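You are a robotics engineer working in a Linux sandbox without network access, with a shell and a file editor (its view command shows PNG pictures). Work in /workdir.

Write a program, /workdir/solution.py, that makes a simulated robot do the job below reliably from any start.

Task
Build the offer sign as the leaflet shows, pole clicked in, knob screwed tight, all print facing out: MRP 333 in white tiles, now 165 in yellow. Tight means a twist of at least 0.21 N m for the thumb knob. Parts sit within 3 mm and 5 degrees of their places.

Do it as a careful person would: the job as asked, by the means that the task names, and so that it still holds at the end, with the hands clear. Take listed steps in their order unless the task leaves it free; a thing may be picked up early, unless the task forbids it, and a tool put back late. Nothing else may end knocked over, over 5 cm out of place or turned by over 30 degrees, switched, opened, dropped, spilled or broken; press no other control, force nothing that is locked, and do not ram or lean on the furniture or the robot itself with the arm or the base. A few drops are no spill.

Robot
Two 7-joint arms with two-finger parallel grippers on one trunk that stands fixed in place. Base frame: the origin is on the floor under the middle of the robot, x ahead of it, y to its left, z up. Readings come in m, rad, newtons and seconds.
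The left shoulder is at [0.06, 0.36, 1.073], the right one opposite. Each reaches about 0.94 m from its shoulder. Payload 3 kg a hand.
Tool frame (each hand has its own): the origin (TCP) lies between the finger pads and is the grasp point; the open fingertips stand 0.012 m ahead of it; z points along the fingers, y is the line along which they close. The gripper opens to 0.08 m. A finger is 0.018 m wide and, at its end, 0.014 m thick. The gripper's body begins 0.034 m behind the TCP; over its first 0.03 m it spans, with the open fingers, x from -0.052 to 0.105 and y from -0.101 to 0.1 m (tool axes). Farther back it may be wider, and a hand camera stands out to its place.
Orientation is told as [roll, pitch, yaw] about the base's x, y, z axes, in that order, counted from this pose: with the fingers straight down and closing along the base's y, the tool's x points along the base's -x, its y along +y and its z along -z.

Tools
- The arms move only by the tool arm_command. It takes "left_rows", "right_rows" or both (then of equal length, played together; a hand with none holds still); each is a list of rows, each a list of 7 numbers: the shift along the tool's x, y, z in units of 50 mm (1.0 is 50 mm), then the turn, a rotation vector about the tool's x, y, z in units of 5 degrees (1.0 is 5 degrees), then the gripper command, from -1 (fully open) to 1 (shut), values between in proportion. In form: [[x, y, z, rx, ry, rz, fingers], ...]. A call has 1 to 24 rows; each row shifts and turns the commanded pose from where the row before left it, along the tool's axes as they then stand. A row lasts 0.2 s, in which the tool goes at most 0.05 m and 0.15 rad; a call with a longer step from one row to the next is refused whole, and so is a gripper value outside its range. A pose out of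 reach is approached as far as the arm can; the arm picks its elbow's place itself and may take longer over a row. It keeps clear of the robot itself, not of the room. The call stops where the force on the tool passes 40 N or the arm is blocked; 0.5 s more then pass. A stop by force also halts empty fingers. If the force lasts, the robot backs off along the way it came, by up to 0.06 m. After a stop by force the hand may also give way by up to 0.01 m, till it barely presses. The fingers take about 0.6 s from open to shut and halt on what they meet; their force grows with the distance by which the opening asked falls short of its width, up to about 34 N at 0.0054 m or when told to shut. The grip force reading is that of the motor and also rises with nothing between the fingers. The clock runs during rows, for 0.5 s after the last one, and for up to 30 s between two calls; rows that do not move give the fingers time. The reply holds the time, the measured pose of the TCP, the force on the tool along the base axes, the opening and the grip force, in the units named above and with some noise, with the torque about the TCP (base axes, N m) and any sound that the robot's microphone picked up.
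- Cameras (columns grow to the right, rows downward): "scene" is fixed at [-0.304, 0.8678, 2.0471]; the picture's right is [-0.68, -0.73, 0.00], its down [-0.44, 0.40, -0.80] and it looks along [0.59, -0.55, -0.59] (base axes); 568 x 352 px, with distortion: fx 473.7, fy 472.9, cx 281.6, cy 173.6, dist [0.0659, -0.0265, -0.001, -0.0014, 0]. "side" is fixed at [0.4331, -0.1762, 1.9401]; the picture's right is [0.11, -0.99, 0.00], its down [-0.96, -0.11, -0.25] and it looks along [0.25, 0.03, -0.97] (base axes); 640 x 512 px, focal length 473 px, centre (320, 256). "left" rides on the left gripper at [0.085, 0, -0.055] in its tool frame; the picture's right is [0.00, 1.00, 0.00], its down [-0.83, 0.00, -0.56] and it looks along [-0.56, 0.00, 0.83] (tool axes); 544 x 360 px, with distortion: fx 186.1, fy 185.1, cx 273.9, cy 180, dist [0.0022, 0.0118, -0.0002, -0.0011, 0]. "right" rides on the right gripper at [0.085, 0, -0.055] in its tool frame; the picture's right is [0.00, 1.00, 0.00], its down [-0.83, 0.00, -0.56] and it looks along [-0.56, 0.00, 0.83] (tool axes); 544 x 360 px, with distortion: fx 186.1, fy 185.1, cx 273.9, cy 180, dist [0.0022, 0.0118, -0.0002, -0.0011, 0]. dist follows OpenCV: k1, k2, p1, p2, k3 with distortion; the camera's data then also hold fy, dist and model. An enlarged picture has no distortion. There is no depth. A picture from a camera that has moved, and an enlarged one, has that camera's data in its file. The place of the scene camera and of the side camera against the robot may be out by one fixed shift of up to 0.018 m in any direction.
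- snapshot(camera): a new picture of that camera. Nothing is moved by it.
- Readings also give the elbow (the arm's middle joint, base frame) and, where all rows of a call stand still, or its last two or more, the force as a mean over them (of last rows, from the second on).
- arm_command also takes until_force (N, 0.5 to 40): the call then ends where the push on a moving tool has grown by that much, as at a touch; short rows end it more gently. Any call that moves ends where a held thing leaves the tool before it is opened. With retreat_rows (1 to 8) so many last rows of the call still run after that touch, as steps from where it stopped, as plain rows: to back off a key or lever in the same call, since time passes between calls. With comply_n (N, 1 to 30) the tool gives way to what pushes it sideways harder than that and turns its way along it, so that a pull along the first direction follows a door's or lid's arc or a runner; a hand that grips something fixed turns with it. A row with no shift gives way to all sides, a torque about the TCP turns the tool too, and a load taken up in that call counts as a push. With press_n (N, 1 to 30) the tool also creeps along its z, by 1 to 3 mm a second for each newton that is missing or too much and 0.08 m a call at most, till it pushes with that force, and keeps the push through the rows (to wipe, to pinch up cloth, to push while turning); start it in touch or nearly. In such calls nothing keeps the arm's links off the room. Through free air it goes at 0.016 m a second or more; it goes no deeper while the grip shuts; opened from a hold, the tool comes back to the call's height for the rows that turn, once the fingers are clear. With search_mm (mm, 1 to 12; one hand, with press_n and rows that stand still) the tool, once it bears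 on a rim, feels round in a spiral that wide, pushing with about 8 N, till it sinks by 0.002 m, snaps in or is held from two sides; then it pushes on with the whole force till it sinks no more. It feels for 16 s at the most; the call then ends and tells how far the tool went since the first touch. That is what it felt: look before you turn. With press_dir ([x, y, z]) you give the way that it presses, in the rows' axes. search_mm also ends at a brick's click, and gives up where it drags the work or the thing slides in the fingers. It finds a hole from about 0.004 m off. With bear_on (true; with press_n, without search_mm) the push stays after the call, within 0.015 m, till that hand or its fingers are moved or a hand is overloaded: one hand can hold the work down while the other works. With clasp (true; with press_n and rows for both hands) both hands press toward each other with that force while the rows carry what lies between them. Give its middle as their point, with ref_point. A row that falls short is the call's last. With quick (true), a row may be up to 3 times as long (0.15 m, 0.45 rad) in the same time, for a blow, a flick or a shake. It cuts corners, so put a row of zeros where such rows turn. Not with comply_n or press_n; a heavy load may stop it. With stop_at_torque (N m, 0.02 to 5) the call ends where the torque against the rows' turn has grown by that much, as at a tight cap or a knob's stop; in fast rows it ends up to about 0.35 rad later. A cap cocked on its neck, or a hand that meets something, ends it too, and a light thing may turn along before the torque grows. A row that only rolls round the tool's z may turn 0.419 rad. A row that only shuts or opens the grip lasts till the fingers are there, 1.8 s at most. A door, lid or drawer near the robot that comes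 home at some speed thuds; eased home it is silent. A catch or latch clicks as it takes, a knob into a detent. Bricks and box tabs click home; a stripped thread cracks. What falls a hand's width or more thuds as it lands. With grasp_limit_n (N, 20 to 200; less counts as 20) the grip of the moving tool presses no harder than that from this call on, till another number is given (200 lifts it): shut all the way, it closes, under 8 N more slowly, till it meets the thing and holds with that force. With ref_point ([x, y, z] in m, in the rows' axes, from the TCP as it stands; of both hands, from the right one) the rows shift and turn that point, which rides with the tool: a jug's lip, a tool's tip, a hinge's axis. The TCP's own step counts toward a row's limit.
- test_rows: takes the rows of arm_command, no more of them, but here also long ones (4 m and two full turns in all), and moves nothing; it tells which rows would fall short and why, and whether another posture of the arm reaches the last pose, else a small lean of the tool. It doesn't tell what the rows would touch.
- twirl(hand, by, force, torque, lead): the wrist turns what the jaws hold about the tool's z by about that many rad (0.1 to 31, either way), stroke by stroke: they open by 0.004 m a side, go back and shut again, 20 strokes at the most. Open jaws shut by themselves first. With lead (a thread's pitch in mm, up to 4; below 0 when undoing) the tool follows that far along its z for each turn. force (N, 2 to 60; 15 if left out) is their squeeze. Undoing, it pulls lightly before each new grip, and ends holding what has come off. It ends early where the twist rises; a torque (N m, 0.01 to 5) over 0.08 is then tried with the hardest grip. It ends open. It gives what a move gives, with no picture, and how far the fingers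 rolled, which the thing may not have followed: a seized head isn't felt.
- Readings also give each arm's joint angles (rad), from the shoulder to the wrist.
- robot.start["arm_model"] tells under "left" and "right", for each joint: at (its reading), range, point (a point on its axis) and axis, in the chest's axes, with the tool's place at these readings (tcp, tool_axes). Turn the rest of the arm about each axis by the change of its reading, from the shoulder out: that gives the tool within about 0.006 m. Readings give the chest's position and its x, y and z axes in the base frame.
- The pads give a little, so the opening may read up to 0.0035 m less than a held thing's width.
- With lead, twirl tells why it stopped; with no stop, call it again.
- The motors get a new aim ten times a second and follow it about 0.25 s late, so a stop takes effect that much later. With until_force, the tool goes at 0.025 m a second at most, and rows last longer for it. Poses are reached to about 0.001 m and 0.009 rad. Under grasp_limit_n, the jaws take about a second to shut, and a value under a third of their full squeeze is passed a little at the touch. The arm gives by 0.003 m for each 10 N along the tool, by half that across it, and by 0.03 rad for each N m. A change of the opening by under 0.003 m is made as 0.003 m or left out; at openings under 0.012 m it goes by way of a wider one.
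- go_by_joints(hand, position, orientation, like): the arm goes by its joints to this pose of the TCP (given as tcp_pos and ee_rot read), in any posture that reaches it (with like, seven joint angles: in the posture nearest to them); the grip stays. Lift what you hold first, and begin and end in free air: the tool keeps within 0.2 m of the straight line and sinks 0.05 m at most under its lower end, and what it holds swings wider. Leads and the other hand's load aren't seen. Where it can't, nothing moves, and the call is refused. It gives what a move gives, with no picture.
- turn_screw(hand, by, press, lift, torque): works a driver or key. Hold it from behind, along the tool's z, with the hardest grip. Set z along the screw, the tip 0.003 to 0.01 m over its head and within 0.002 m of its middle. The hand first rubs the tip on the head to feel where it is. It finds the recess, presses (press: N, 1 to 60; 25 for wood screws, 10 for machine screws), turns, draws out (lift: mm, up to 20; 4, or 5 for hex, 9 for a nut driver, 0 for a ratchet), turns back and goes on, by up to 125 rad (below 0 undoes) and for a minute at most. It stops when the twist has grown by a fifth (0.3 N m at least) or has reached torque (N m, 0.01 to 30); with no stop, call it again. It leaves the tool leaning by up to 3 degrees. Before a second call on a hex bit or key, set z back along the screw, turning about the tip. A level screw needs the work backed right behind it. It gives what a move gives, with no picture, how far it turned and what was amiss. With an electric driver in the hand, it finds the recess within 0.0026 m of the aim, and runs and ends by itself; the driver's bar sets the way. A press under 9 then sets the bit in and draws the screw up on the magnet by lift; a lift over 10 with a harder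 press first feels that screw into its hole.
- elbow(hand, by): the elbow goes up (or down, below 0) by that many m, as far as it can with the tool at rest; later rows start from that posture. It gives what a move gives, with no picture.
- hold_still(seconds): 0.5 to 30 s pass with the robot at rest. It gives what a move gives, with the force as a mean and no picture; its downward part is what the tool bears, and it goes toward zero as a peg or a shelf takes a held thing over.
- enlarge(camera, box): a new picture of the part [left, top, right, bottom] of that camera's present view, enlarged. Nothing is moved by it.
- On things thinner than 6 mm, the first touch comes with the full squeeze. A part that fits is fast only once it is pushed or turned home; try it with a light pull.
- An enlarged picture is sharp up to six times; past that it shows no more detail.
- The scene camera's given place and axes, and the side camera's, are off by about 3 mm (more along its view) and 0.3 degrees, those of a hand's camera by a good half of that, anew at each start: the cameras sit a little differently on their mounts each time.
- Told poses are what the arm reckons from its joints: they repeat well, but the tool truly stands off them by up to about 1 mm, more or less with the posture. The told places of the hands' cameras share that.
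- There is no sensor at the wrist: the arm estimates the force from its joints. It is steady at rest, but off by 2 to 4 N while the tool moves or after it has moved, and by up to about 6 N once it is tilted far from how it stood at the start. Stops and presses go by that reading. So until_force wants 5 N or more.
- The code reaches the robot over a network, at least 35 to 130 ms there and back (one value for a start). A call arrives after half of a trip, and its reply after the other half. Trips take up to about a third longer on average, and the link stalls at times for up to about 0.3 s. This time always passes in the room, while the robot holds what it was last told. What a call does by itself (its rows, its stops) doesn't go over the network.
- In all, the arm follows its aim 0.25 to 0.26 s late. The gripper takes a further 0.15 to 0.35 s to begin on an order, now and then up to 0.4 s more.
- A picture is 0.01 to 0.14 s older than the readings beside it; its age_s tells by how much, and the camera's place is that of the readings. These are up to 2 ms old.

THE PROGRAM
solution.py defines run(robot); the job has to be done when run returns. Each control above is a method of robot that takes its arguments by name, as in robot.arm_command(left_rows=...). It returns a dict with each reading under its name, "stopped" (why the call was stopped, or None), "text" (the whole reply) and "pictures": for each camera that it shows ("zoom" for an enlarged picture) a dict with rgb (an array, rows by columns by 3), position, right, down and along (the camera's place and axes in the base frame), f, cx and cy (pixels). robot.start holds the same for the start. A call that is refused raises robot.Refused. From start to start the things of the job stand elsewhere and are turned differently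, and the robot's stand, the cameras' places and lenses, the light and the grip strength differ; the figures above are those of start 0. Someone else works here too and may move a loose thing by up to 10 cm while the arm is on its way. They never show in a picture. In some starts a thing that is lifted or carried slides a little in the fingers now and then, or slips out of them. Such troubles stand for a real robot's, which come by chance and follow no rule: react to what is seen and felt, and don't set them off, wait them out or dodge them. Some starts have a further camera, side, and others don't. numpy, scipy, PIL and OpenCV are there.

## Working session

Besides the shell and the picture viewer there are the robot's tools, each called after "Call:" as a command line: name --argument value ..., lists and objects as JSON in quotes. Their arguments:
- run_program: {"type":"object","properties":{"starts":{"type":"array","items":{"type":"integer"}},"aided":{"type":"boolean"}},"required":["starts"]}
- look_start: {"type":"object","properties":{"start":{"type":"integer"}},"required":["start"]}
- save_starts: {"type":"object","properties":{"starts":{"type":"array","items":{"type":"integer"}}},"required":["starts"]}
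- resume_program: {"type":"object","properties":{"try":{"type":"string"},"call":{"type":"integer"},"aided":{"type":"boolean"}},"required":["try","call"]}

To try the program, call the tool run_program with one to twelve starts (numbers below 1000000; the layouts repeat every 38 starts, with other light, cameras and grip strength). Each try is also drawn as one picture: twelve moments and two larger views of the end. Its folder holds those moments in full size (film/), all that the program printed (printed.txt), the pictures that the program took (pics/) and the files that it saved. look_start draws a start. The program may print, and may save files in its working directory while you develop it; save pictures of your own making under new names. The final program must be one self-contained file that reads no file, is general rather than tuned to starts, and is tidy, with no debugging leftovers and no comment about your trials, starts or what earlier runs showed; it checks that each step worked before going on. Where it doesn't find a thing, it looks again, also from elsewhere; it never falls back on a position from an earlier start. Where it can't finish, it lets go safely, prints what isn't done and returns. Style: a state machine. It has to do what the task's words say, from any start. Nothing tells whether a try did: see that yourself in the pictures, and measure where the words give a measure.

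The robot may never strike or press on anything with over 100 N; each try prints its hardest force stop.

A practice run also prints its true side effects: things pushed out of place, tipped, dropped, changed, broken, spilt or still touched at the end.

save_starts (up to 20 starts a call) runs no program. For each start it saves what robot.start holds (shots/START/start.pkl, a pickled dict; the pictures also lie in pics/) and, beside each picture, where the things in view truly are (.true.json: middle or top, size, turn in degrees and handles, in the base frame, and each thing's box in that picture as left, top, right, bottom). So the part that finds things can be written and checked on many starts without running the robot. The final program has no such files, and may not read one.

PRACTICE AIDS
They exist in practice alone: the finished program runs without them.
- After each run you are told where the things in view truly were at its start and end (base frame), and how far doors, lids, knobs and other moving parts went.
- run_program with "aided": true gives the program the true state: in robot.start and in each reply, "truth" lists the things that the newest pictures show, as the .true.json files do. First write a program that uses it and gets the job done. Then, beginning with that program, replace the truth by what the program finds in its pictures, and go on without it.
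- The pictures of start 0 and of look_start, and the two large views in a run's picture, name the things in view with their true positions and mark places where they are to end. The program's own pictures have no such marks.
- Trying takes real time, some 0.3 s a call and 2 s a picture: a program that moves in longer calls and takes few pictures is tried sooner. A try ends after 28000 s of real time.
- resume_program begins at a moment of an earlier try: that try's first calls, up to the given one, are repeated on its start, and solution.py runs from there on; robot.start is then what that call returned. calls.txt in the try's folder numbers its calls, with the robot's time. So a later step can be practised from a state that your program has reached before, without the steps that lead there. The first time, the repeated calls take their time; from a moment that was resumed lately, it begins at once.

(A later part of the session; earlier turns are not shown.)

```bash
cd /workdir && cat src/90_job.py
```

```text
# ---------------------------------------------------------------------------
# The job: a state machine.  Each state does one thing and gives the next one.
# ---------------------------------------------------------------------------

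NOW_PRICE, MRP = "165", "333"
SETBACKS_PER_STEP, MOVES_PER_STEP, MOST_DRAGS = 16, 20, 4
# How many mm beside its measured place a part is tried, after it has met the rim so many times.
RIM_TRIES = [(0, 0, 0), (0, 0, 0), (1.5, 0, 0), (-1.5, 0, 0), (0, 1.5, 0), (0, -1.5, 0)]

Step = namedtuple("Step", "name seat digit")


class Job:
    def __init__(self, robot):
        self.arms = [Arm(robot, "left"), Arm(robot, "right")]
        self.world = world = World(self.arms)
        self.eyes = Eyes(world)
        self.steps = [
            Step("pole clicked into the foot", Seat(world.foot, POLE, at(POLE_IN_FOOT), 36.0), None),
            Step("frame on the pole", Seat(world.pole, FRAME, at(FRAME_ON_POLE), 57.2, tip=SLEEVE_MOUTH), None),
            Step("knob screwed tight", Seat(world.frame, KNOB, at(KNOB_ON_FRAME), 7.6), None),
            *[Step(f"yellow {digit} in the now row", Seat(world.frame, YELLOW_TILE, at(place), SLOT_DEPTH), digit)
              for digit, place in zip(NOW_PRICE, YELLOW_SLOTS)],
            *[Step(f"white {digit} in the MRP row", Seat(world.frame, WHITE_TILE, at(place), SLOT_DEPTH), digit)
              for digit, place in zip(MRP, WHITE_SLOTS)],
            Step("name plate in the frame", Seat(world.frame, PLATE, at(PLATE_SLOT), SLOT_DEPTH), None),
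            Step("disc in the frame", Seat(world.frame, DISC, at(DISC_SLOT), SLOT_DEPTH), None)]
        self.step = self.move = self.pull = self.trying = self.taken_at = self.taken_from = None
        self.foot_placed = self.knob_sought = False
        self.setbacks, self.moves, self.misfits = Counter(), Counter(), Counter()
        self.drags = self.rims_met = 0

    def run(self):
        state = self.calibrate
        while state:
            try:
                state = state()
            except (Setback, ArithmeticError, ValueError) as setback:
                print(f"Setback: {setback}.")
                state = self.after_setback(state, setback)
        undone = [step.name for step in self.steps if not self.done(step)]
        print("Not done: " + "; ".join(undone) + "." if undone else "The sign is built.")

    def after_setback(self, state, setback):
        self.world.foot.sure &= not isinstance(setback, Bump)
        if state == self.finish:
            return None
        if state == self.give_up:
            return self.finish
        self.setbacks[self.step] += 1
        if self.setbacks[self.step] > SETBACKS_PER_STEP + 2:
            return self.give_up
        return partial(self.recover, 4 if isinstance(setback, NoWay) else 1)

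    def done(self, step):
        part = self.world.occupant(step.seat)
        return bool(part and part.fast)

    def candidates(self, step):
        """The parts that may go into a step's seat."""
        taken = [other.seat for other in self.steps if other is not step]
        return [thing for thing in self.world.things
                if thing.shape is step.seat.shape and thing.digit == step.digit and thing.seat not in taken]

    # Getting ready

    def calibrate(self):
        for arm in self.arms:
            for _ in range(4):
                if arm.calibrate():
                    break
                arm.go(nudged(arm.aim, (-0.04, 0.03 * arm.handedness, 0.01)))
        return self.choose

    def choose(self):
        """Decides what comes next."""
        world, self.trying = self.world, None
        if not world.station.known:
            return self.survey
        world.true_up()
        self.step = next((step for step in self.steps if not self.done(step)), None)
        parts = self.candidates(self.step) if self.step else []
        for thing in (world.rack, world.holder, world.foot, world.frame, *parts):
            if not thing.root.sure:
                return partial(self.search, thing.root)
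        if any(world.load_of(arm) for arm in self.arms):
            self.replan()
            return self.carry
        if self.step is None:
            return self.inspect
        if world.occupant(self.step.seat):
            return self.secure
        if not all(self.candidates(step) for step in self.steps):
            return self.read_tiles
        if not self.foot_placed and self.drags < MOST_DRAGS:
            return self.plan_pull
        return self.plan_move

    def plan_move(self):
        """Plans for a fallen part first."""
        world, seat, parts = self.world, self.step.seat, self.candidates(self.step)
        parts = [part for part in parts if part.fallen] or parts
        self.moves[self.step] += 1
        if self.moves[self.step] > MOVES_PER_STEP:
            return self.give_up
        usual = partial(next_move, world, parts, seat)
        rough = [partial(fishing_move, world, parts[0], seed) for seed in world.chance.integers(2 ** 31, size=5)]
        for plan in (usual, partial(clearing_move, world, parts, usual), *rough, partial(clearing_move, world, parts, rough[0])):
            self.move = plan()
            if self.move:
                return self.approach
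        parts[0].root.sure = False
        raise Setback(f"no hand can bring the {parts[0].name} to its place")

    def replan(self):
        """Plans anew for the part in the hand, as it now sits there.  Gives whether it goes to another place."""
        move = self.move
        if move.seat and move.part.shape is self.step.seat.shape:
            self.move = next_move(self.world, [move.part], self.step.seat) or move._replace(seat=None)
        return not self.move.seat or not near(*(each.seat.goal(each.offset) for each in (move, self.move)), 5 * MM, 5 * DEG)

    def survey(self):
        self.eyes.survey()
        return self.choose

    def search(self, thing):
        world = self.world
        seats = (self.move.seat, self.taken_from) if self.move and thing is self.move.part else ()
        if any(self.eyes.look_in(thing, seat) for seat in seats
               if seat and seat.base is not world.station and not world.occupant(seat)):
            return self.choose
        if self.eyes.hunt(thing):
            thing.sightings += [thing.middle] * thing.fallen
        elif thing.sightings and self.setbacks[self.step] < SETBACKS_PER_STEP / 2:
            thing.sightings = []
        else:
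            print(f"The {thing.name} is nowhere to be seen.")
            return self.give_up
        return self.choose

    def read_tiles(self):
        for slant in (42, 54, 32):
            self.eyes.read_tiles(slant)
            if all(tile.digit for tile in self.world.tiles):
                break
        if not all(self.candidates(step) for step in self.steps):
            self.world.rack.sure = False
            raise Setback("a digit is missing from the rack")
        return self.choose

    def plan_pull(self):
        """Draws the foot nearer, if the hands could not build the sign where it stands."""
        world, foot = self.world, self.world.foot
        if not self.knob_sought:
            self.knob_sought = True
            self.eyes.hunt(world.knob, 10)
        trials = []
        for pull in foot_pulls(world)[:16]:
            move = Relay(world, foot, [], [world.bare_place(FOOT, nudged(foot.pose, pull))], GRIPS[FOOT]).first_move()
            if move or not pull.any():
                trials.append((self.rehearse(pull), pull, move))
                if trials[-1][0] == 0:
                    break
        if not trials:
            raise Setback("the foot cannot be brought within reach")
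        _, self.pull, self.move = min(trials, key=lambda trial: trial[0])
        self.foot_placed = not self.pull.any()
        return self.choose if self.foot_placed else self.approach

    def rehearse(self, pull):
        """How many steps could not be planned once the foot is pulled so far."""
        world, failures = self.world, 0
        with world.supposing():
            world.foot.pose = nudged(world.foot.pose, pull)
            for step in self.steps:
                while not world.occupant(step.seat):
                    parts = self.candidates(step)
                    move = next_move(world, parts, step.seat, makeshift=False) if parts[0].known else None
                    if move:
                        world.set_in(move.part, move.seat, move.offset)
                    else:
                        failures += parts[0].known
                        world.set_in(parts[0], step.seat, step.seat.offsets[0])
        return failures

    # Moving a part

    def approach(self):
        """Comes over the part and measures it from ever nearer."""
        _, arm, part, each, _, _ = self.move
        self.trying = part.pose @ each.pose
        self.eyes.travel(arm, arm.within_reach(drawn_back(part.pose @ each.pose, 0.06), 0.01))
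        arm.set_opening(each.opening)
        self.eyes.observe(arm, part)
        if part.digit and part.base is self.world.rack:
            self.check_digit(arm, part)
        arm.go(arm.within_reach(drawn_back(part.pose @ each.pose, 0.018), 0.003), stride=0.015, touch=15)
        self.eyes.observe(arm, part, 0.5)
        return self.grasp

    def check_digit(self, arm, tile):
        """A tile that shows another digit has been mixed up with the one that was thought to bear it."""
        digit = read_digit(tile.shape, tile.pose, arm.look_at(tile.corners))
        if digit not in (tile.digit, None):
            twin = next((each for each in self.world.family(tile.base) if (each.shape, each.digit) == (tile.shape, digit)), tile)
            twin.digit, tile.digit = tile.digit, digit
            tile.root.sure = False
            raise Setback(f"the {tile.name} bears another digit")

    def lower_fingers(self, arm, end, feel):
        """Lowers the open fingers to a pose, or to a touch just short of it.  Gives whether they got there."""
        start = drawn_back(end, 0.012 + feel)
        arm.settle(start)
        down = unit((end - start)[:3, 3])
        if not arm.creep(down * (down @ (end - arm.pose)[:3, 3]), 8, stride=0.002 if feel else 0.004):
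            return True
        there = distance(arm.pose, end) < max(3 * MM, feel + 1.2 * MM)
        if not (there and feel):
            arm.creep(-down * (MM if there else 6 * MM))
        return there

    def grasp(self):
        """Lowers the fingers round the part and takes it.  In a narrow gap they try a little to each side."""
        _, arm, part, each, _, _ = self.move
        target = part.pose @ each.pose
        asides = (0, 0.7, -0.7, 0) if each.opening - each.width < 6 * MM else (0,)
        if not any(self.lower_fingers(arm, drawn_back(target @ at((0, aside, 0)), -each.feel), each.feel) for aside in asides):
            part.root.sure = False
            raise Setback(f"the fingers met something over the {part.name}")
        arm.grip = each
        arm.set_opening(0.0)
        if arm.empty() or self.move.seat and not arm.holds():
            part.root.sure = False
            raise Setback(f"the fingers did not close on the {part.name}")
        if part is self.world.foot:
            return self.drag
        self.taken_at, self.taken_from, part.sightings = arm.pose, part.seat, []
        lift, miss = part.lift, (invert(arm.pose) @ target)[:3, 3]
        offset = shift(miss[0], 0, miss[2]) @ invert(each.pose)
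        part.attach(arm, offset if self.move.seat else squared(offset))
        arm.heard_snap = False
        if arm.creep(lift * EZ, 30, stride=0.006):
            raise Setback(f"the {part.name} did not come free")
        return self.carry

    def drag(self):
        """Draws the foot over the table.  It lags behind the fingers, so it is looked for anew."""
        arm, foot = self.move.arm, self.world.foot
        start, self.drags = arm.pose, self.drags + 1
        arm.creep(self.pull + 5 * MM * unit(self.pull), 30, stride=0.006)
        foot.pose = nudged(foot.pose, (arm.pose - start)[:3, 3] * (1, 1, 0))
        arm.set_opening(self.move.grip.opening)
        arm.creep(0.05 * EZ, stride=0.02)
        foot.sure = False
        return self.choose

    def tool_goal(self, height):
        """The pose of the tool that holds the part so far above the end of its seat."""
        move = self.move
        return raised(move.seat.goal(move.offset), height) @ invert(move.part.offset)

    def carry(self):
        _, arm, part, _, seat, _ = self.move
        if not seat:
            return self.lay_down
        self.trying = self.tool_goal(0.0)
        self.eyes.travel(arm, arm.within_reach(self.tool_goal(seat.entry + 0.015), 0.003))
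        if not arm.holds():
            raise Setback(f"the {part.name} has left the fingers")
        return self.align

    def align(self):
        """Measures the seat and the part in the hand, and brings the one right over the other."""
        _, arm, part, each, seat, _ = self.move
        base, views = seat.base, [arm.look_at(part.corners, 0.01)]
        if base is not self.world.station:
            both = [*views, arm.look_at(base.edges_near(seat.mouth, 0.11))]
            self.eyes.require(base, both, self.eyes.sway(base, 0.6))
            if self.eyes.hidden(base, both) or part.shape is not FRAME and (not each.short or self.setbacks[self.step]):
                views += filter(None, [self.eyes.side_view(arm, seat)])
            if part.shape is KNOB:
                self.eyes.centre_on_stud([*views, both[1]])
        before = part.corners
        self.eyes.observe_load(arm, views)
        if np.abs(part.corners - before).max() > 5 * MM and self.replan():
            return self.carry
        goal = at(RIM_TRIES[self.rims_met % len(RIM_TRIES)]) @ self.tool_goal(seat.entry + 0.004)
        arm.go(goal, stride=0.008)
        arm.settle(goal, carry(part.offset, seat.tip))
        return self.start_knob if seat.shape is KNOB and base is self.world.frame else self.insert

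    def height(self):
        """How far the held part is above the end of its seat."""
        move = self.move
        return carry(move.part.pose, move.seat.tip)[2] - carry(move.seat.goal(move.offset), move.seat.tip)[2]

    def insert(self):
        """Lowers the part into its seat.  The frame feels its way on if it lands on the rim.

        A part that keeps meeting the rim is laid down and taken anew."""
        _, arm, part, each, seat, _ = self.move
        end = min(each.short, seat.entry)
        beyond = 0.0 if end else 4 * MM
        gently = part.shape in TILES and end and not self.rims_met
        arm.creep((end - beyond - self.height()) * EZ, 7 if gently else 12, stride=0.0025)
        if self.height() > end + 3 * MM and part.shape is FRAME:
            arm.press(9, search_mm=4)
            arm.ease()
        if self.height() > end + (10 if seat.base in (self.world.station, self.world.foot) else 3) * MM:
            self.rims_met += 1
            if self.rims_met % len(RIM_TRIES) == 0:
                self.move = self.move._replace(seat=None)
            raise Setback(f"the {part.name} did not go in")
        return self.click if seat.base is self.world.foot else self.release

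    def start_knob(self):
        """Sets the knob on the stud with a light push.  If it lands on the stud's rim, it feels its way on.

        The push is not ended by a touch, because the hand would give way and draw the knob off again."""
        arm = self.move.arm
        if arm.creep(((KNOB_LOOSE - 2) * MM - self.height()) * EZ, stride=0.002):
            raise Setback("the knob met something over the stud")
        if self.height() > (KNOB_LOOSE + 1.2) * MM:
            arm.press(9, search_mm=3)
            self.world.foot.sure = False
        return self.release

    def click(self):
        """Presses the pole until its catch is heard."""
        arm = self.move.arm
        for extra in (4, 7, 9, 9):
            if not arm.heard_snap:
                arm.press(30)
            if not arm.heard_snap:
                arm.creep(-0.008 * EZ, extra, stride=0.001)
            arm.ease()
        if not arm.heard_snap:
            raise Setback("the pole did not click")
        return self.release

    def release(self):
        _, arm, part, each, seat, offset = self.move
        arm.set_opening(each.width + RELEASE)
        self.world.set_in(part, seat, offset)
        self.rims_met = 0
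        arm.rise()
        return self.choose

    def lay_down(self):
        """Lays the part on a free spot of the table, to be looked for and taken anew."""
        arm = self.move.arm
        with suppress(Setback):
            self.eyes.observe_load(arm, [arm.look_at(self.move.part.corners, 0.01)])
        self.trying, arm.wary = laying_stand(self.world, arm), True
        self.eyes.travel(arm, self.trying)
        self.let_go(arm)
        return self.choose

    def let_go(self, arm):
        """Lowers what the hand holds until it touches, and leaves it there."""
        part = self.world.load_of(arm)
        if arm.empty() or not arm.creep((TABLE_TOP - arm.pose[2, 3]) * EZ, 7):
            raise Setback(f"the {part.name} could not be set down")
        arm.open_a_little()
        part.lose()
        arm.rise(0.04)

    # Making a part fast

    def secure(self):
        """Chooses how to make the part in the seat fast.  One that keeps sitting badly is put in anew."""
        seat = self.step.seat
        part = self.world.occupant(seat)
        if part.shape is KNOB:
            return self.tighten
        if self.misfits[seat] >= 2:
            self.misfits[seat] = 0
            self.move = next_move(self.world, [part], seat)
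            if self.move:
                return self.approach
        return self.press_home if part.shape in TILES or part.shape in CARDS and self.misfits[seat] else self.verify

    def tighten(self):
        """Runs the knob down with a light grip, then tightens it with a firm one."""
        world, seat = self.world, self.step.seat
        knob = world.occupant(seat)
        arm, stand = twirl_stand(self.arms, seat.goal(knob.offset))
        self.eyes.travel(arm, arm.within_reach(raised(stand, 0.03), 0.006))
        arm.set_opening(0.046)
        view = arm.look_at(knob.corners, 0.02)
        self.eyes.require(world.frame, [view, arm.look_at(world.frame.corners)], self.eyes.sway(world.frame, 0.6))
        knob.offset = raised(seat.offsets[0], KNOB_LOOSE * MM / 2)
        self.eyes.require(knob, [view], freedoms(move=(1, 1, 4)))
        stand = nudged(stand, carry(knob.pose, (0, 0, KNOB_GRASP * MM)) - stand[:3, 3])
        arm.settle(raised(stand, 0.012))
        if arm.creep(stand[:3, 3] - arm.pose[:3, 3], 8):
            raise Setback("the fingers met something over the knob")
        for _ in range(3):
            if arm.twirl(20, 15, 0.3):
                break
        stops_felt = 0
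        for _ in range(6):
            stops_felt += arm.twirl(0.8, 60, 0.4)
            if stops_felt == 2:
                break
        arm.set_opening(0.046)
        arm.rise()
        if stops_felt < 2:
            raise Setback("the knob did not come tight")
        return self.verify

    def press_home(self):
        """Pushes a card to the end of its slot with the shut fingertips."""
        arm, stand = pressing_stand(self.world, self.world.occupant(self.step.seat))
        self.eyes.travel(arm, arm.within_reach(raised(stand, 0.028), 0.003))
        arm.set_opening(0.0)
        arm.go(raised(stand, 0.014), stride=0.008)
        arm.creep(-0.018 * EZ, 12, stride=0.003)
        arm.rise()
        arm.set_opening(0.046)
        return self.verify

    def verify(self):
        """Looks whether the part sits home."""
        seat, eyes = self.step.seat, self.eyes
        part = self.world.occupant(seat)
        part.offset = seat.nearest(part.offset)
        view = eyes.view_of(part)
        eyes.measure(seat.base, [view], eyes.sway(seat.base, 0.5))
        eyes.require(part, [view], freedoms(move=(1.5, 1.5, 3), rotation=(1.5, 1.5, 1)))
        aside, above, angle = seat.misfit(part.offset)
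        if aside > 3.5 * MM or above > 2.5 * MM or angle > 4.5 * DEG:
            self.misfits[seat] += 1
            raise Setback(f"the {part.name} does not sit home")
        part.fast = True
        for arm in self.arms:
            arm.wary = False
        return self.choose

    def inspect(self):
        """Looks from the front whether all is still in the sign."""
        world, eyes = self.world, self.eyes
        sign = world.family(world.frame.root)
        arm = eyes.stand_over(np.vstack([thing.corners for thing in sign[2:]]), 0.24, 50, hidden=sign)
        eyes.observe(arm, world.frame)
        for step in self.steps[3:]:
            card = world.occupant(step.seat)
            card.fast = eyes.measure(card, [arm.look_at(card.corners, 0.015)], eyes.sway(card))
            if not card.fast:
                raise Setback(f"the {card.name} does not show in the sign")
        return self.finish

    # Setbacks and the end

    def recover(self, blame):
        """Takes stock of the hands and draws them up, clear of the work.  The pose that failed is shunned by its blame."""
        world = self.world
        for arm in self.arms:
            arm.read(arm.call("hold_still", seconds=0.5))
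            arm.aim, part = arm.pose, world.load_of(arm)
            if part and arm.empty():
                self.write_off(part)
            elif part and not arm.holds():
                self.move = self.move._replace(seat=None)
            elif not part and arm.opening == 0 and not arm.empty():
                arm.open_a_little()
            for _ in range(6):
                if world.room(arm, arm.pose, arm.gap) > 8 * MM or arm.creep(0.012 * EZ, 20, stride=0.006):
                    break
        if self.trying is not None:
            self.move.arm.failures += [self.trying] * blame
        return self.give_up if self.setbacks[self.step] > SETBACKS_PER_STEP else self.choose

    def write_off(self, part):
        """A part that has left the fingers is taken to lie below them, a little way back."""
        back = (self.taken_at - part.base.pose)[:3, 3]
        x, y, _ = part.middle + unit(back) * min(np.linalg.norm(back), 0.06)
        part.lose()
        top = relief(self.world.bodies(part), list(product(x + np.arange(-0.04, 0.05, 0.01), y + np.arange(-0.04, 0.05, 0.01))))
        part.pose, self.trying = shift(x, y, top.max()) @ ways_to_rest(part.shape)[0], self.taken_at

    def give_up(self):
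        """Sets down what a hand still holds, if it can on a free spot."""
        for arm in filter(self.world.load_of, self.arms):
            with suppress(Setback):
                self.eyes.travel(arm, laying_stand(self.world, arm))
            self.let_go(arm)
        return self.finish

    def finish(self):
        """Takes the hands clear of the work."""
        for arm in self.arms:
            try:
                self.eyes.park(arm)
            except Setback:
                arm.creep(0.06 * EZ, 20, stride=0.01)


def run(robot):
    Job(robot).run()
```

```bash
cd /workdir && ls runs/054_start287/ runs/054_start287/film; ls runs/054_start287/pics | head -100 | tr '\n' ' '; cat runs/054_start287/printed.txt
```

```text
runs/054_start287/:
calls.txt
film
film.png
pics
printed.txt
solution.py

runs/054_start287/film:
00_0s.png
01_67s.png
02_104s.png
03_169s.png
04_276s.png
05_411s.png
06_656s.png
07_941s.png
08_1241s.png
09_1458s.png
10_1728s.png
11_1989s.png
000_left.json 000_left.png 000_right.json 000_right.png 000_scene.json 000_scene.png 000_side.json 000_side.png 001_zoom.json 001_zoom.png 002_zoom.json 002_zoom.png 003_zoom.json 003_zoom.png 004_zoom.json 004_zoom.png 006_zoom.json 006_zoom.png 007_zoom.json 007_zoom.png 009_zoom.json 009_zoom.png 010_zoom.json 010_zoom.png 014_zoom.json 014_zoom.png 016_zoom.json 016_zoom.png 017_zoom.json 017_zoom.png 023_zoom.json 023_zoom.png 025_zoom.json 025_zoom.png 026_zoom.json 026_zoom.png 029_zoom.json 029_zoom.png 031_zoom.json 031_zoom.png 032_zoom.json 032_zoom.png 035_zoom.json 035_zoom.png 038_zoom.json 038_zoom.png 039_zoom.json 039_zoom.png 043_zoom.json 043_zoom.png 044_zoom.json 044_zoom.png 048_zoom.json 048_zoom.png 052_zoom.json 052_zoom.png 053_zoom.json 053_zoom.png 057_zoom.json 057_zoom.png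 060_zoom.json 060_zoom.png 061_zoom.json 061_zoom.png 064_zoom.json 064_zoom.png 067_zoom.json 067_zoom.png 079_zoom.json 079_zoom.png 080_zoom.json 080_zoom.png 083_zoom.json 083_zoom.png 096_zoom.json 096_zoom.png 107_zoom.json 107_zoom.png 109_zoom.json 109_zoom.png 112_zoom.json 112_zoom.png 114_zoom.json 114_zoom.png 117_zoom.json 117_zoom.png 119_zoom.json 119_zoom.png 121_zoom.json 121_zoom.png 124_zoom.json 124_zoom.png 126_zoom.json 126_zoom.png 128_zoom.json 128_zoom.png 131_zoom.json 131_zoom.png 133_zoom.json 133_zoom.png Setback: the pole did not go in.
Setback: the pole could not be set down.
The pole is nowhere to be seen.
Not done: pole clicked into the foot; frame on the pole; knob screwed tight; yellow 1 in the now row; yellow 6 in the now row; yellow 5 in the now row; white 3 in the MRP row; white 3 in the MRP row; white 3 in the MRP row; name plate in the frame; disc in the frame.
```

```bash
cd /workdir && cat src/50_arm.py
```

```text
# ---------------------------------------------------------------------------
# The arms: reach, motion, grip and the hands' cameras.
# ---------------------------------------------------------------------------

class Setback(Exception):
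    """A step did not go as it should."""


class NoWay(Setback):
    """An arm cannot get to where it is wanted."""


class Bump(Setback):
    """An arm has met something where its way should have been free."""


DOWN = np.diag([-1.0, 1.0, -1.0, 1.0])
FULL_OPENING, RELEASE = 0.08, 9 * MM
STIFFNESS, WARY_TOUCH, SINKING_STRIDE = 2000.0, 18, 14 * MM
LONGEST_ROW = 0.049, 0.148
SIGHT = 20 * DEG
WRIST_LENGTH, WRIST_OFFSET, UPPER_ARM, FOREARM, ELBOW_CRANK = 0.207, 0.088, 0.3266, 0.3928, 0.215
TWIST_MIDDLE, TWIST_RANGE, MOST_ACROSS, MOST_COCK = 45 * DEG, 155 * DEG, 62 * DEG, 30 * DEG


def camera_pose(picture):
    pose = shift(*picture["position"])
    pose[:3, :3] = Rotation.from_matrix(np.c_[picture["right"], picture["down"], picture["along"]]).as_matrix()
    return pose


def swing_of(pose):
    """Rotation vector that swings the fingers from straight down to where they point."""
    return unit(np.cross(-EZ, pose[:3, 2])) * math.acos(min(1.0, max(-1.0, -pose[2, 2])))


class Arm:
    def __init__(self, robot, side):
        start = robot.start
        self.robot, self.side = robot, side
        self.handedness = 1 if side == "left" else -1
        self.shoulder = np.array(start["chest position"]) + np.array(start["arm_model"][side]["point"][0])
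        self.heard_snap, self.wary, self.grip, self.failures = False, False, None, []
        self.read(start)
        self.aim, self.opening, self.easy_posture = self.pose, FULL_OPENING, self.joints
        picture = start["pictures"][side]
        self.told_mount = self.mount = invert(self.pose) @ camera_pose(picture)
        self.focal, self.centre = picture["f"], np.array([picture["cx"], picture["cy"]])
        self.picture_size = np.array(picture["rgb"].shape[1::-1])
        self.white = (1.0, 1.0, 1.0)
        self.rest = shift(0.38, self.handedness * 0.5, 1.16) @ DOWN

    def read(self, reply):
        side = self.side
        self.pose = shift(*reply[side + "_tcp_pos"]) @ DOWN
        self.pose[:3, :3] = Rotation.from_euler("xyz", reply[side + "_ee_rot"]).as_matrix() @ DOWN[:3, :3]
        self.gap, self.force = reply[side + "_finger_gap"], np.array(reply[side + "_wrist_force"])
        self.joints = list(reply[side + "_joint angles"])
        self.heard_snap |= any(line.startswith("heard") and ("snap" in line or "click" in line)
                               for line in reply.get("text", "").splitlines())
        return reply

    def call(self, control, **arguments):
        try:
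            return getattr(self.robot, control)(**arguments)
        except self.robot.Refused as refusal:
            raise Setback(f"{control} was refused: {refusal}") from None

    # Reach.  The first five also take stacks of poses.

    def wrist(self, pose):
        """The wrist's two joints: the one on the tool's axis, and the one that the forearm holds."""
        axis = pose[..., :3, 2]
        roll = pose[..., :3, 3] - WRIST_LENGTH * axis
        out = roll - self.shoulder
        return roll, roll - WRIST_OFFSET * unit(out - axis * np.sum(out * axis, axis=-1, keepdims=True))

    def spare_reach(self, pose):
        return UPPER_ARM + FOREARM - np.linalg.norm(self.wrist(pose)[1] - self.shoulder, axis=-1)

    def bearing(self, pose):
        out = pose[..., :3, 3] - WRIST_LENGTH * pose[..., :3, 2] - self.shoulder
        return np.arctan2(out[..., 1], out[..., 0])

    def twist(self, pose):
        """How far the last joint stands from the middle of its range."""
        yaw = np.arctan2(-pose[..., 1, 0] - pose[..., 0, 1], pose[..., 1, 1] - pose[..., 0, 0])
        return wrapped(yaw - self.bearing(pose) + self.handedness * TWIST_MIDDLE)

    def cock(self, pose):
        """How far the fingers point above the line of the forearm.  It counts for less if they also point aside."""
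        out, axis = self.wrist(pose)[1] - self.shoulder, pose[..., :3, 2]
        span, level = np.linalg.norm(out, axis=-1), unit(out * (1, 1, 0))
        droop = np.arccos(np.clip((FOREARM ** 2 + span ** 2 - UPPER_ARM ** 2) / (2 * FOREARM * span), -1, 1))
        forearm = np.arcsin(out[..., 2] / span) - droop - math.atan(ELBOW_CRANK)
        fingers = np.arctan2(np.sum(axis * level, axis=-1), -axis[..., 2]) - math.pi / 2
        return fingers - forearm - 0.4 * abs(np.cross(axis, level)[..., 2])

    def reaches(self, pose, spare=0.012):
        across = -self.handedness * self.bearing(pose)
        return self.spare_reach(pose) > spare and abs(self.twist(pose)) < TWIST_RANGE and across < MOST_ACROSS

    def within_reach(self, pose, spare=0.02):
        """The pose, drawn level toward the shoulder as far as need be."""
        inward = unit((self.shoulder - pose[:3, 3]) * (1, 1, 0))
        for _ in range(6):
            pose = nudged(pose, inward * max(spare - self.spare_reach(pose), 0))
        return pose

    def forearm(self, pose):
        """Centres of balls that cover the wrist and the forearm, which bulges to the left."""
        roll, bend = self.wrist(pose)
        for _ in range(2):
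            span = min(float(np.linalg.norm(bend - self.shoulder)), UPPER_ARM + FOREARM - 1e-4)
            out = unit(bend - self.shoulder)
            along = (UPPER_ARM ** 2 - FOREARM ** 2 + span ** 2) / (2 * span)
            elbow = self.shoulder + out * along + unit(EZ - out * out[2]) * math.sqrt(max(UPPER_ARM ** 2 - along ** 2, 0))
            ahead = unit(bend - elbow)
            ahead = unit(ahead - ELBOW_CRANK * unit(EZ - ahead * ahead[2]))
            left = unit(np.cross(ahead, pose[:3, 2]))
            left *= math.copysign(1, left @ np.cross(EZ, ahead))
            bend = roll - WRIST_OFFSET * np.cross(pose[:3, 2], left)
        balls = np.array([(0, 0), (0, 0.07), (0.09, 0.06), (0.16, 0.04), (0.23, 0), (0.3, 0)])
        return np.vstack([roll, bend + balls @ (-ahead, left)])

    # Motion

    def turning(self, start, end):
        """A bound on the angle that the tool turns through on its way."""
        yaws = [self.twist(pose) + self.bearing(pose) for pose in (start, end)]
        swing = float(np.linalg.norm(swing_of(end) - swing_of(start)))
        return swing + abs(yaws[1] - yaws[0]) + 0.3 * abs(self.bearing(end) - self.bearing(start))

    def length(self, start, end):
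        """A bound on how far a point of the hand goes on its way."""
        return distance(start, end) + 0.13 * self.turning(start, end)

    def path(self, start, end, shares):
        """Poses on the straight way; the tool turns the way round that its last joint allows."""
        swings, twists = (swing_of(start), swing_of(end)), (self.twist(start), self.twist(end))
        poses = []
        for share in shares:
            pose = shift(*start[:3, 3] + (end[:3, 3] - start[:3, 3]) * share)
            pose = pose @ turn(swings[0] + (swings[1] - swings[0]) * share)
            twist = twists[0] + (twists[1] - twists[0]) * share
            poses.append(pose @ turn(EZ, twist - self.twist(pose @ DOWN)) @ DOWN)
        return poses

    def follow(self, poses, touch=None, **options):
        """Runs through the poses, one in each row, or up to a touch of so many newtons.  Gives the last reply."""
        grip = 1 - 2 * self.opening / FULL_OPENING
        if touch:
            options["until_force"] = touch
        for first in range(0, len(poses), 24):
            batch = poses[first:first + 24]
            steps = [invert(start) @ end for start, end in zip([self.aim, *batch], batch)]
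            rows = [[*step[:3, 3] / 0.05, *rotation_between(np.eye(4), step) / (5 * DEG), grip] for step in steps]
            reply = self.read(self.call("arm_command", **{self.side + "_rows": np.array(rows).tolist()}, **options))
            self.aim = batch[-1]
            halted = reply["stopped"] or not near(self.pose, self.aim, 8 * MM, 1.3 * DEG)
            if halted or not near(self.pose, self.aim, 2 * MM, DEG):
                self.aim = self.pose
            if halted:
                break
        return reply

    def move(self, goal, stride, touch):
        """Goes by a straight line, easing in and out.  Downward it goes slowly, since nothing below can give way."""
        rows = max(distance(self.aim, goal) / stride, self.turning(self.aim, goal) / 0.125, (self.aim - goal)[2, 3] / SINKING_STRIDE)
        for rows in rows * np.array([1, 1.5, 3]):
            eased = rows > 1.5 and stride > 0.01
            speeds = np.r_[0.5, np.ones(math.ceil(rows - 1)), 0.5] if eased else np.ones(math.ceil(rows + 1e-9))
            poses = self.path(self.aim, goal, np.cumsum(speeds) / speeds.sum())
            if all(near(*step, *LONGEST_ROW) for step in zip([self.aim, *poses], poses)):
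                break
        return self.follow(poses, touch)

    def go(self, *goals, stride=0.04, touch=None):
        """A move through free air, from goal to goal; it has to arrive.  After a bump it is slow and ends at a touch."""
        for goal in goals:
            slack = 1 if goal is goals[-1] else 2.5
            for _ in range(3):
                self.lift_elbow()
                stopped = self.move(goal, stride, touch or WARY_TOUCH * self.wary)["stopped"]
                if stopped:
                    bumped = "left the tool" not in stopped
                    self.wary |= bumped
                    raise (Bump if bumped else Setback)(f"the {self.side} arm was stopped: {stopped}")
                if near(self.pose, goal, slack * 4 * MM, slack * 2.5 * DEG):
                    break
            else:
                raise NoWay(f"the {self.side} arm fell short")

    def lift_elbow(self):
        """Raises the elbow if it has swung far out to the side."""
        if abs(math.sin(self.joints[1]) * math.sin(self.joints[2])) > 0.6:
            with suppress(Setback):
                self.read(self.call("elbow", hand=self.side, by=0.2))

    def contorted(self):
        return max(abs(angle) for angle in self.joints[:6:2]) > 1.9

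    def unwind(self):
        """From near its rest, goes there by its joints and takes up its usual posture, if it can."""
        with suppress(Setback):
            self.read(self.call("go_by_joints", hand=self.side, position=self.rest[:3, 3].tolist(),
                                orientation=[0.0, 0.0, 0.0], like=self.easy_posture))
        self.aim = self.pose

    def creep(self, move, touch=None, stride=0.004):
        """Shifts the tool slowly.  Gives whether it was stopped."""
        rows = math.ceil(np.linalg.norm(move) / stride + 1e-9)
        poses = [nudged(self.aim, np.array(move) * (row + 1) / rows) for row in range(rows)]
        return bool(self.follow(poses, touch)["stopped"])

    def settle(self, goal, point=(0, 0, 0), within=0.35 * MM):
        """Trims the pose until the point, given in tool axes, is where the goal puts it."""
        for _ in range(5):
            rotation = rotation_between(self.pose, goal)
            askew = np.linalg.norm(rotation) > 0.6 * DEG
            if not askew and np.linalg.norm(carry(goal, point) - carry(self.pose, point)) < within:
                break
            rotation = rotation * askew
            miss = carry(goal, point) - carry(nudged(self.pose, rotation=rotation), point)
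            self.go(nudged(self.aim, miss, rotation), stride=0.008)

    def press(self, force, **options):
        """Presses straight down with so many newtons and keeps the push."""
        self.follow([self.aim] * 10, press_n=force, press_dir=(self.pose[:3, :3].T @ -EZ).tolist(), **options)

    def ease(self):
        """Takes back the push that the tool bears down with."""
        for _ in range(3):
            if self.force[2] < 5:
                break
            self.follow([raised(self.aim, self.force[2] / STIFFNESS)])
        self.aim = self.pose

    def rise(self, height=0.028):
        self.go(self.within_reach(raised(self.aim, height), 0.003), stride=0.012)

    def set_opening(self, opening):
        if opening != self.opening:
            self.opening = opening
            self.follow([self.aim])

    def open_a_little(self):
        self.set_opening(min(self.gap + RELEASE, FULL_OPENING))

    def empty(self):
        return self.gap < 1.5 * MM

    def holds(self):
        """Whether the fingers stand as far apart as their grip wants."""
        return abs(self.gap - self.grip.width) < min(2.5 * MM, self.grip.width / 2)

    def twirl(self, angle, squeeze, torque):
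        """Screws in what is between the fingers and ends open.  Gives whether the torque was reached."""
        reply = self.read(self.call("twirl", hand=self.side, by=angle, force=squeeze, torque=torque, lead=THREAD_PITCH))
        self.aim, self.opening = self.pose, self.gap
        return "rose to the torque" in (reply["stopped"] or "")

    # Camera

    def camera(self, pose=None):
        return (self.pose if pose is None else pose) @ self.mount

    def picture(self, left, top, right, bottom):
        """An enlarged View of a part of the camera's picture."""
        box = [int(round(value)) for value in (left, top, right, bottom)]
        picture = self.call("enlarge", camera=self.side, box=box)["pictures"]["zoom"]
        self.pose = camera_pose(picture) @ invert(self.told_mount)
        blockers = [(finger_shape(round(self.gap / MM)), self.pose)]
        return View(picture["rgb"], self.camera(), picture["f"], (picture["cx"], picture["cy"]), blockers, self.white)

    def viewpoint(self, target, span, slant, yaw):
        """The pose from which the camera, slanted from the upright, has the target so far ahead."""
        pose = turn(EZ, yaw) @ turn(EY, SIGHT - slant) @ DOWN
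        return nudged(pose, target - carry(pose, self.mount[:3, 3] + span * np.array([-math.sin(SIGHT), 0, math.cos(SIGHT)])))

    def faces(self, points):
        """Whether most of the points lie within the camera's picture."""
        local = carry(invert(self.camera()), points)
        return np.mean((self.focal * abs(local[:, :2]) < local[:, 2:] * self.picture_size / 2).all(axis=1)) > 0.7

    def look_at(self, points, margin=6 * MM, most=6.0):
        """The closest View that shows the points."""
        local = carry(invert(self.camera()), points)
        depth = np.maximum(local[:, 2:], 0.02)
        pixels, margin = self.centre + self.focal * local[:, :2] / depth, self.focal * margin / depth
        low = np.clip((pixels - margin).min(axis=0), 0, self.picture_size)
        high = np.clip((pixels + margin).max(axis=0), 0, self.picture_size)
        half = self.picture_size / 2 * max(((high - low) / self.picture_size).max(), 1 / most)
        middle = np.clip((low + high) / 2, half, self.picture_size - half)
        return self.picture(*(middle - half), *(middle + half))

    def calibrate(self):
        """Finds how the camera truly sits on the hand, and its white, from the look of the fingers."""
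        marks = finger_marks(self.gap)
        views = [self.look_at(carry(self.pose, half), 9 * MM) for half in np.split(marks.points, 2)]
        for view in views:
            view.blockers = []
        camera = views[0].camera
        match = fit(marks, self.pose, views, freedoms(camera, (3, 3, 5), (0.3, 0.3, 0.3)), pivot=camera[:3, 3], tries=20)
        if match.score < 0.6:
            return False
        self.mount = invert(match.pose) @ camera
        backs = [[(8.8 * MM, side * (self.gap / 2 + 12 * MM), z * MM) for z in range(-3, 7)] for side in (-1, 1)]
        white = np.median([view.sample(view.rgb, view.project(carry(match.pose, back))[0])
                           for view, back in zip(views, backs)], axis=(0, 1))
        self.white = np.maximum(white, 40) / 190
        return True
```

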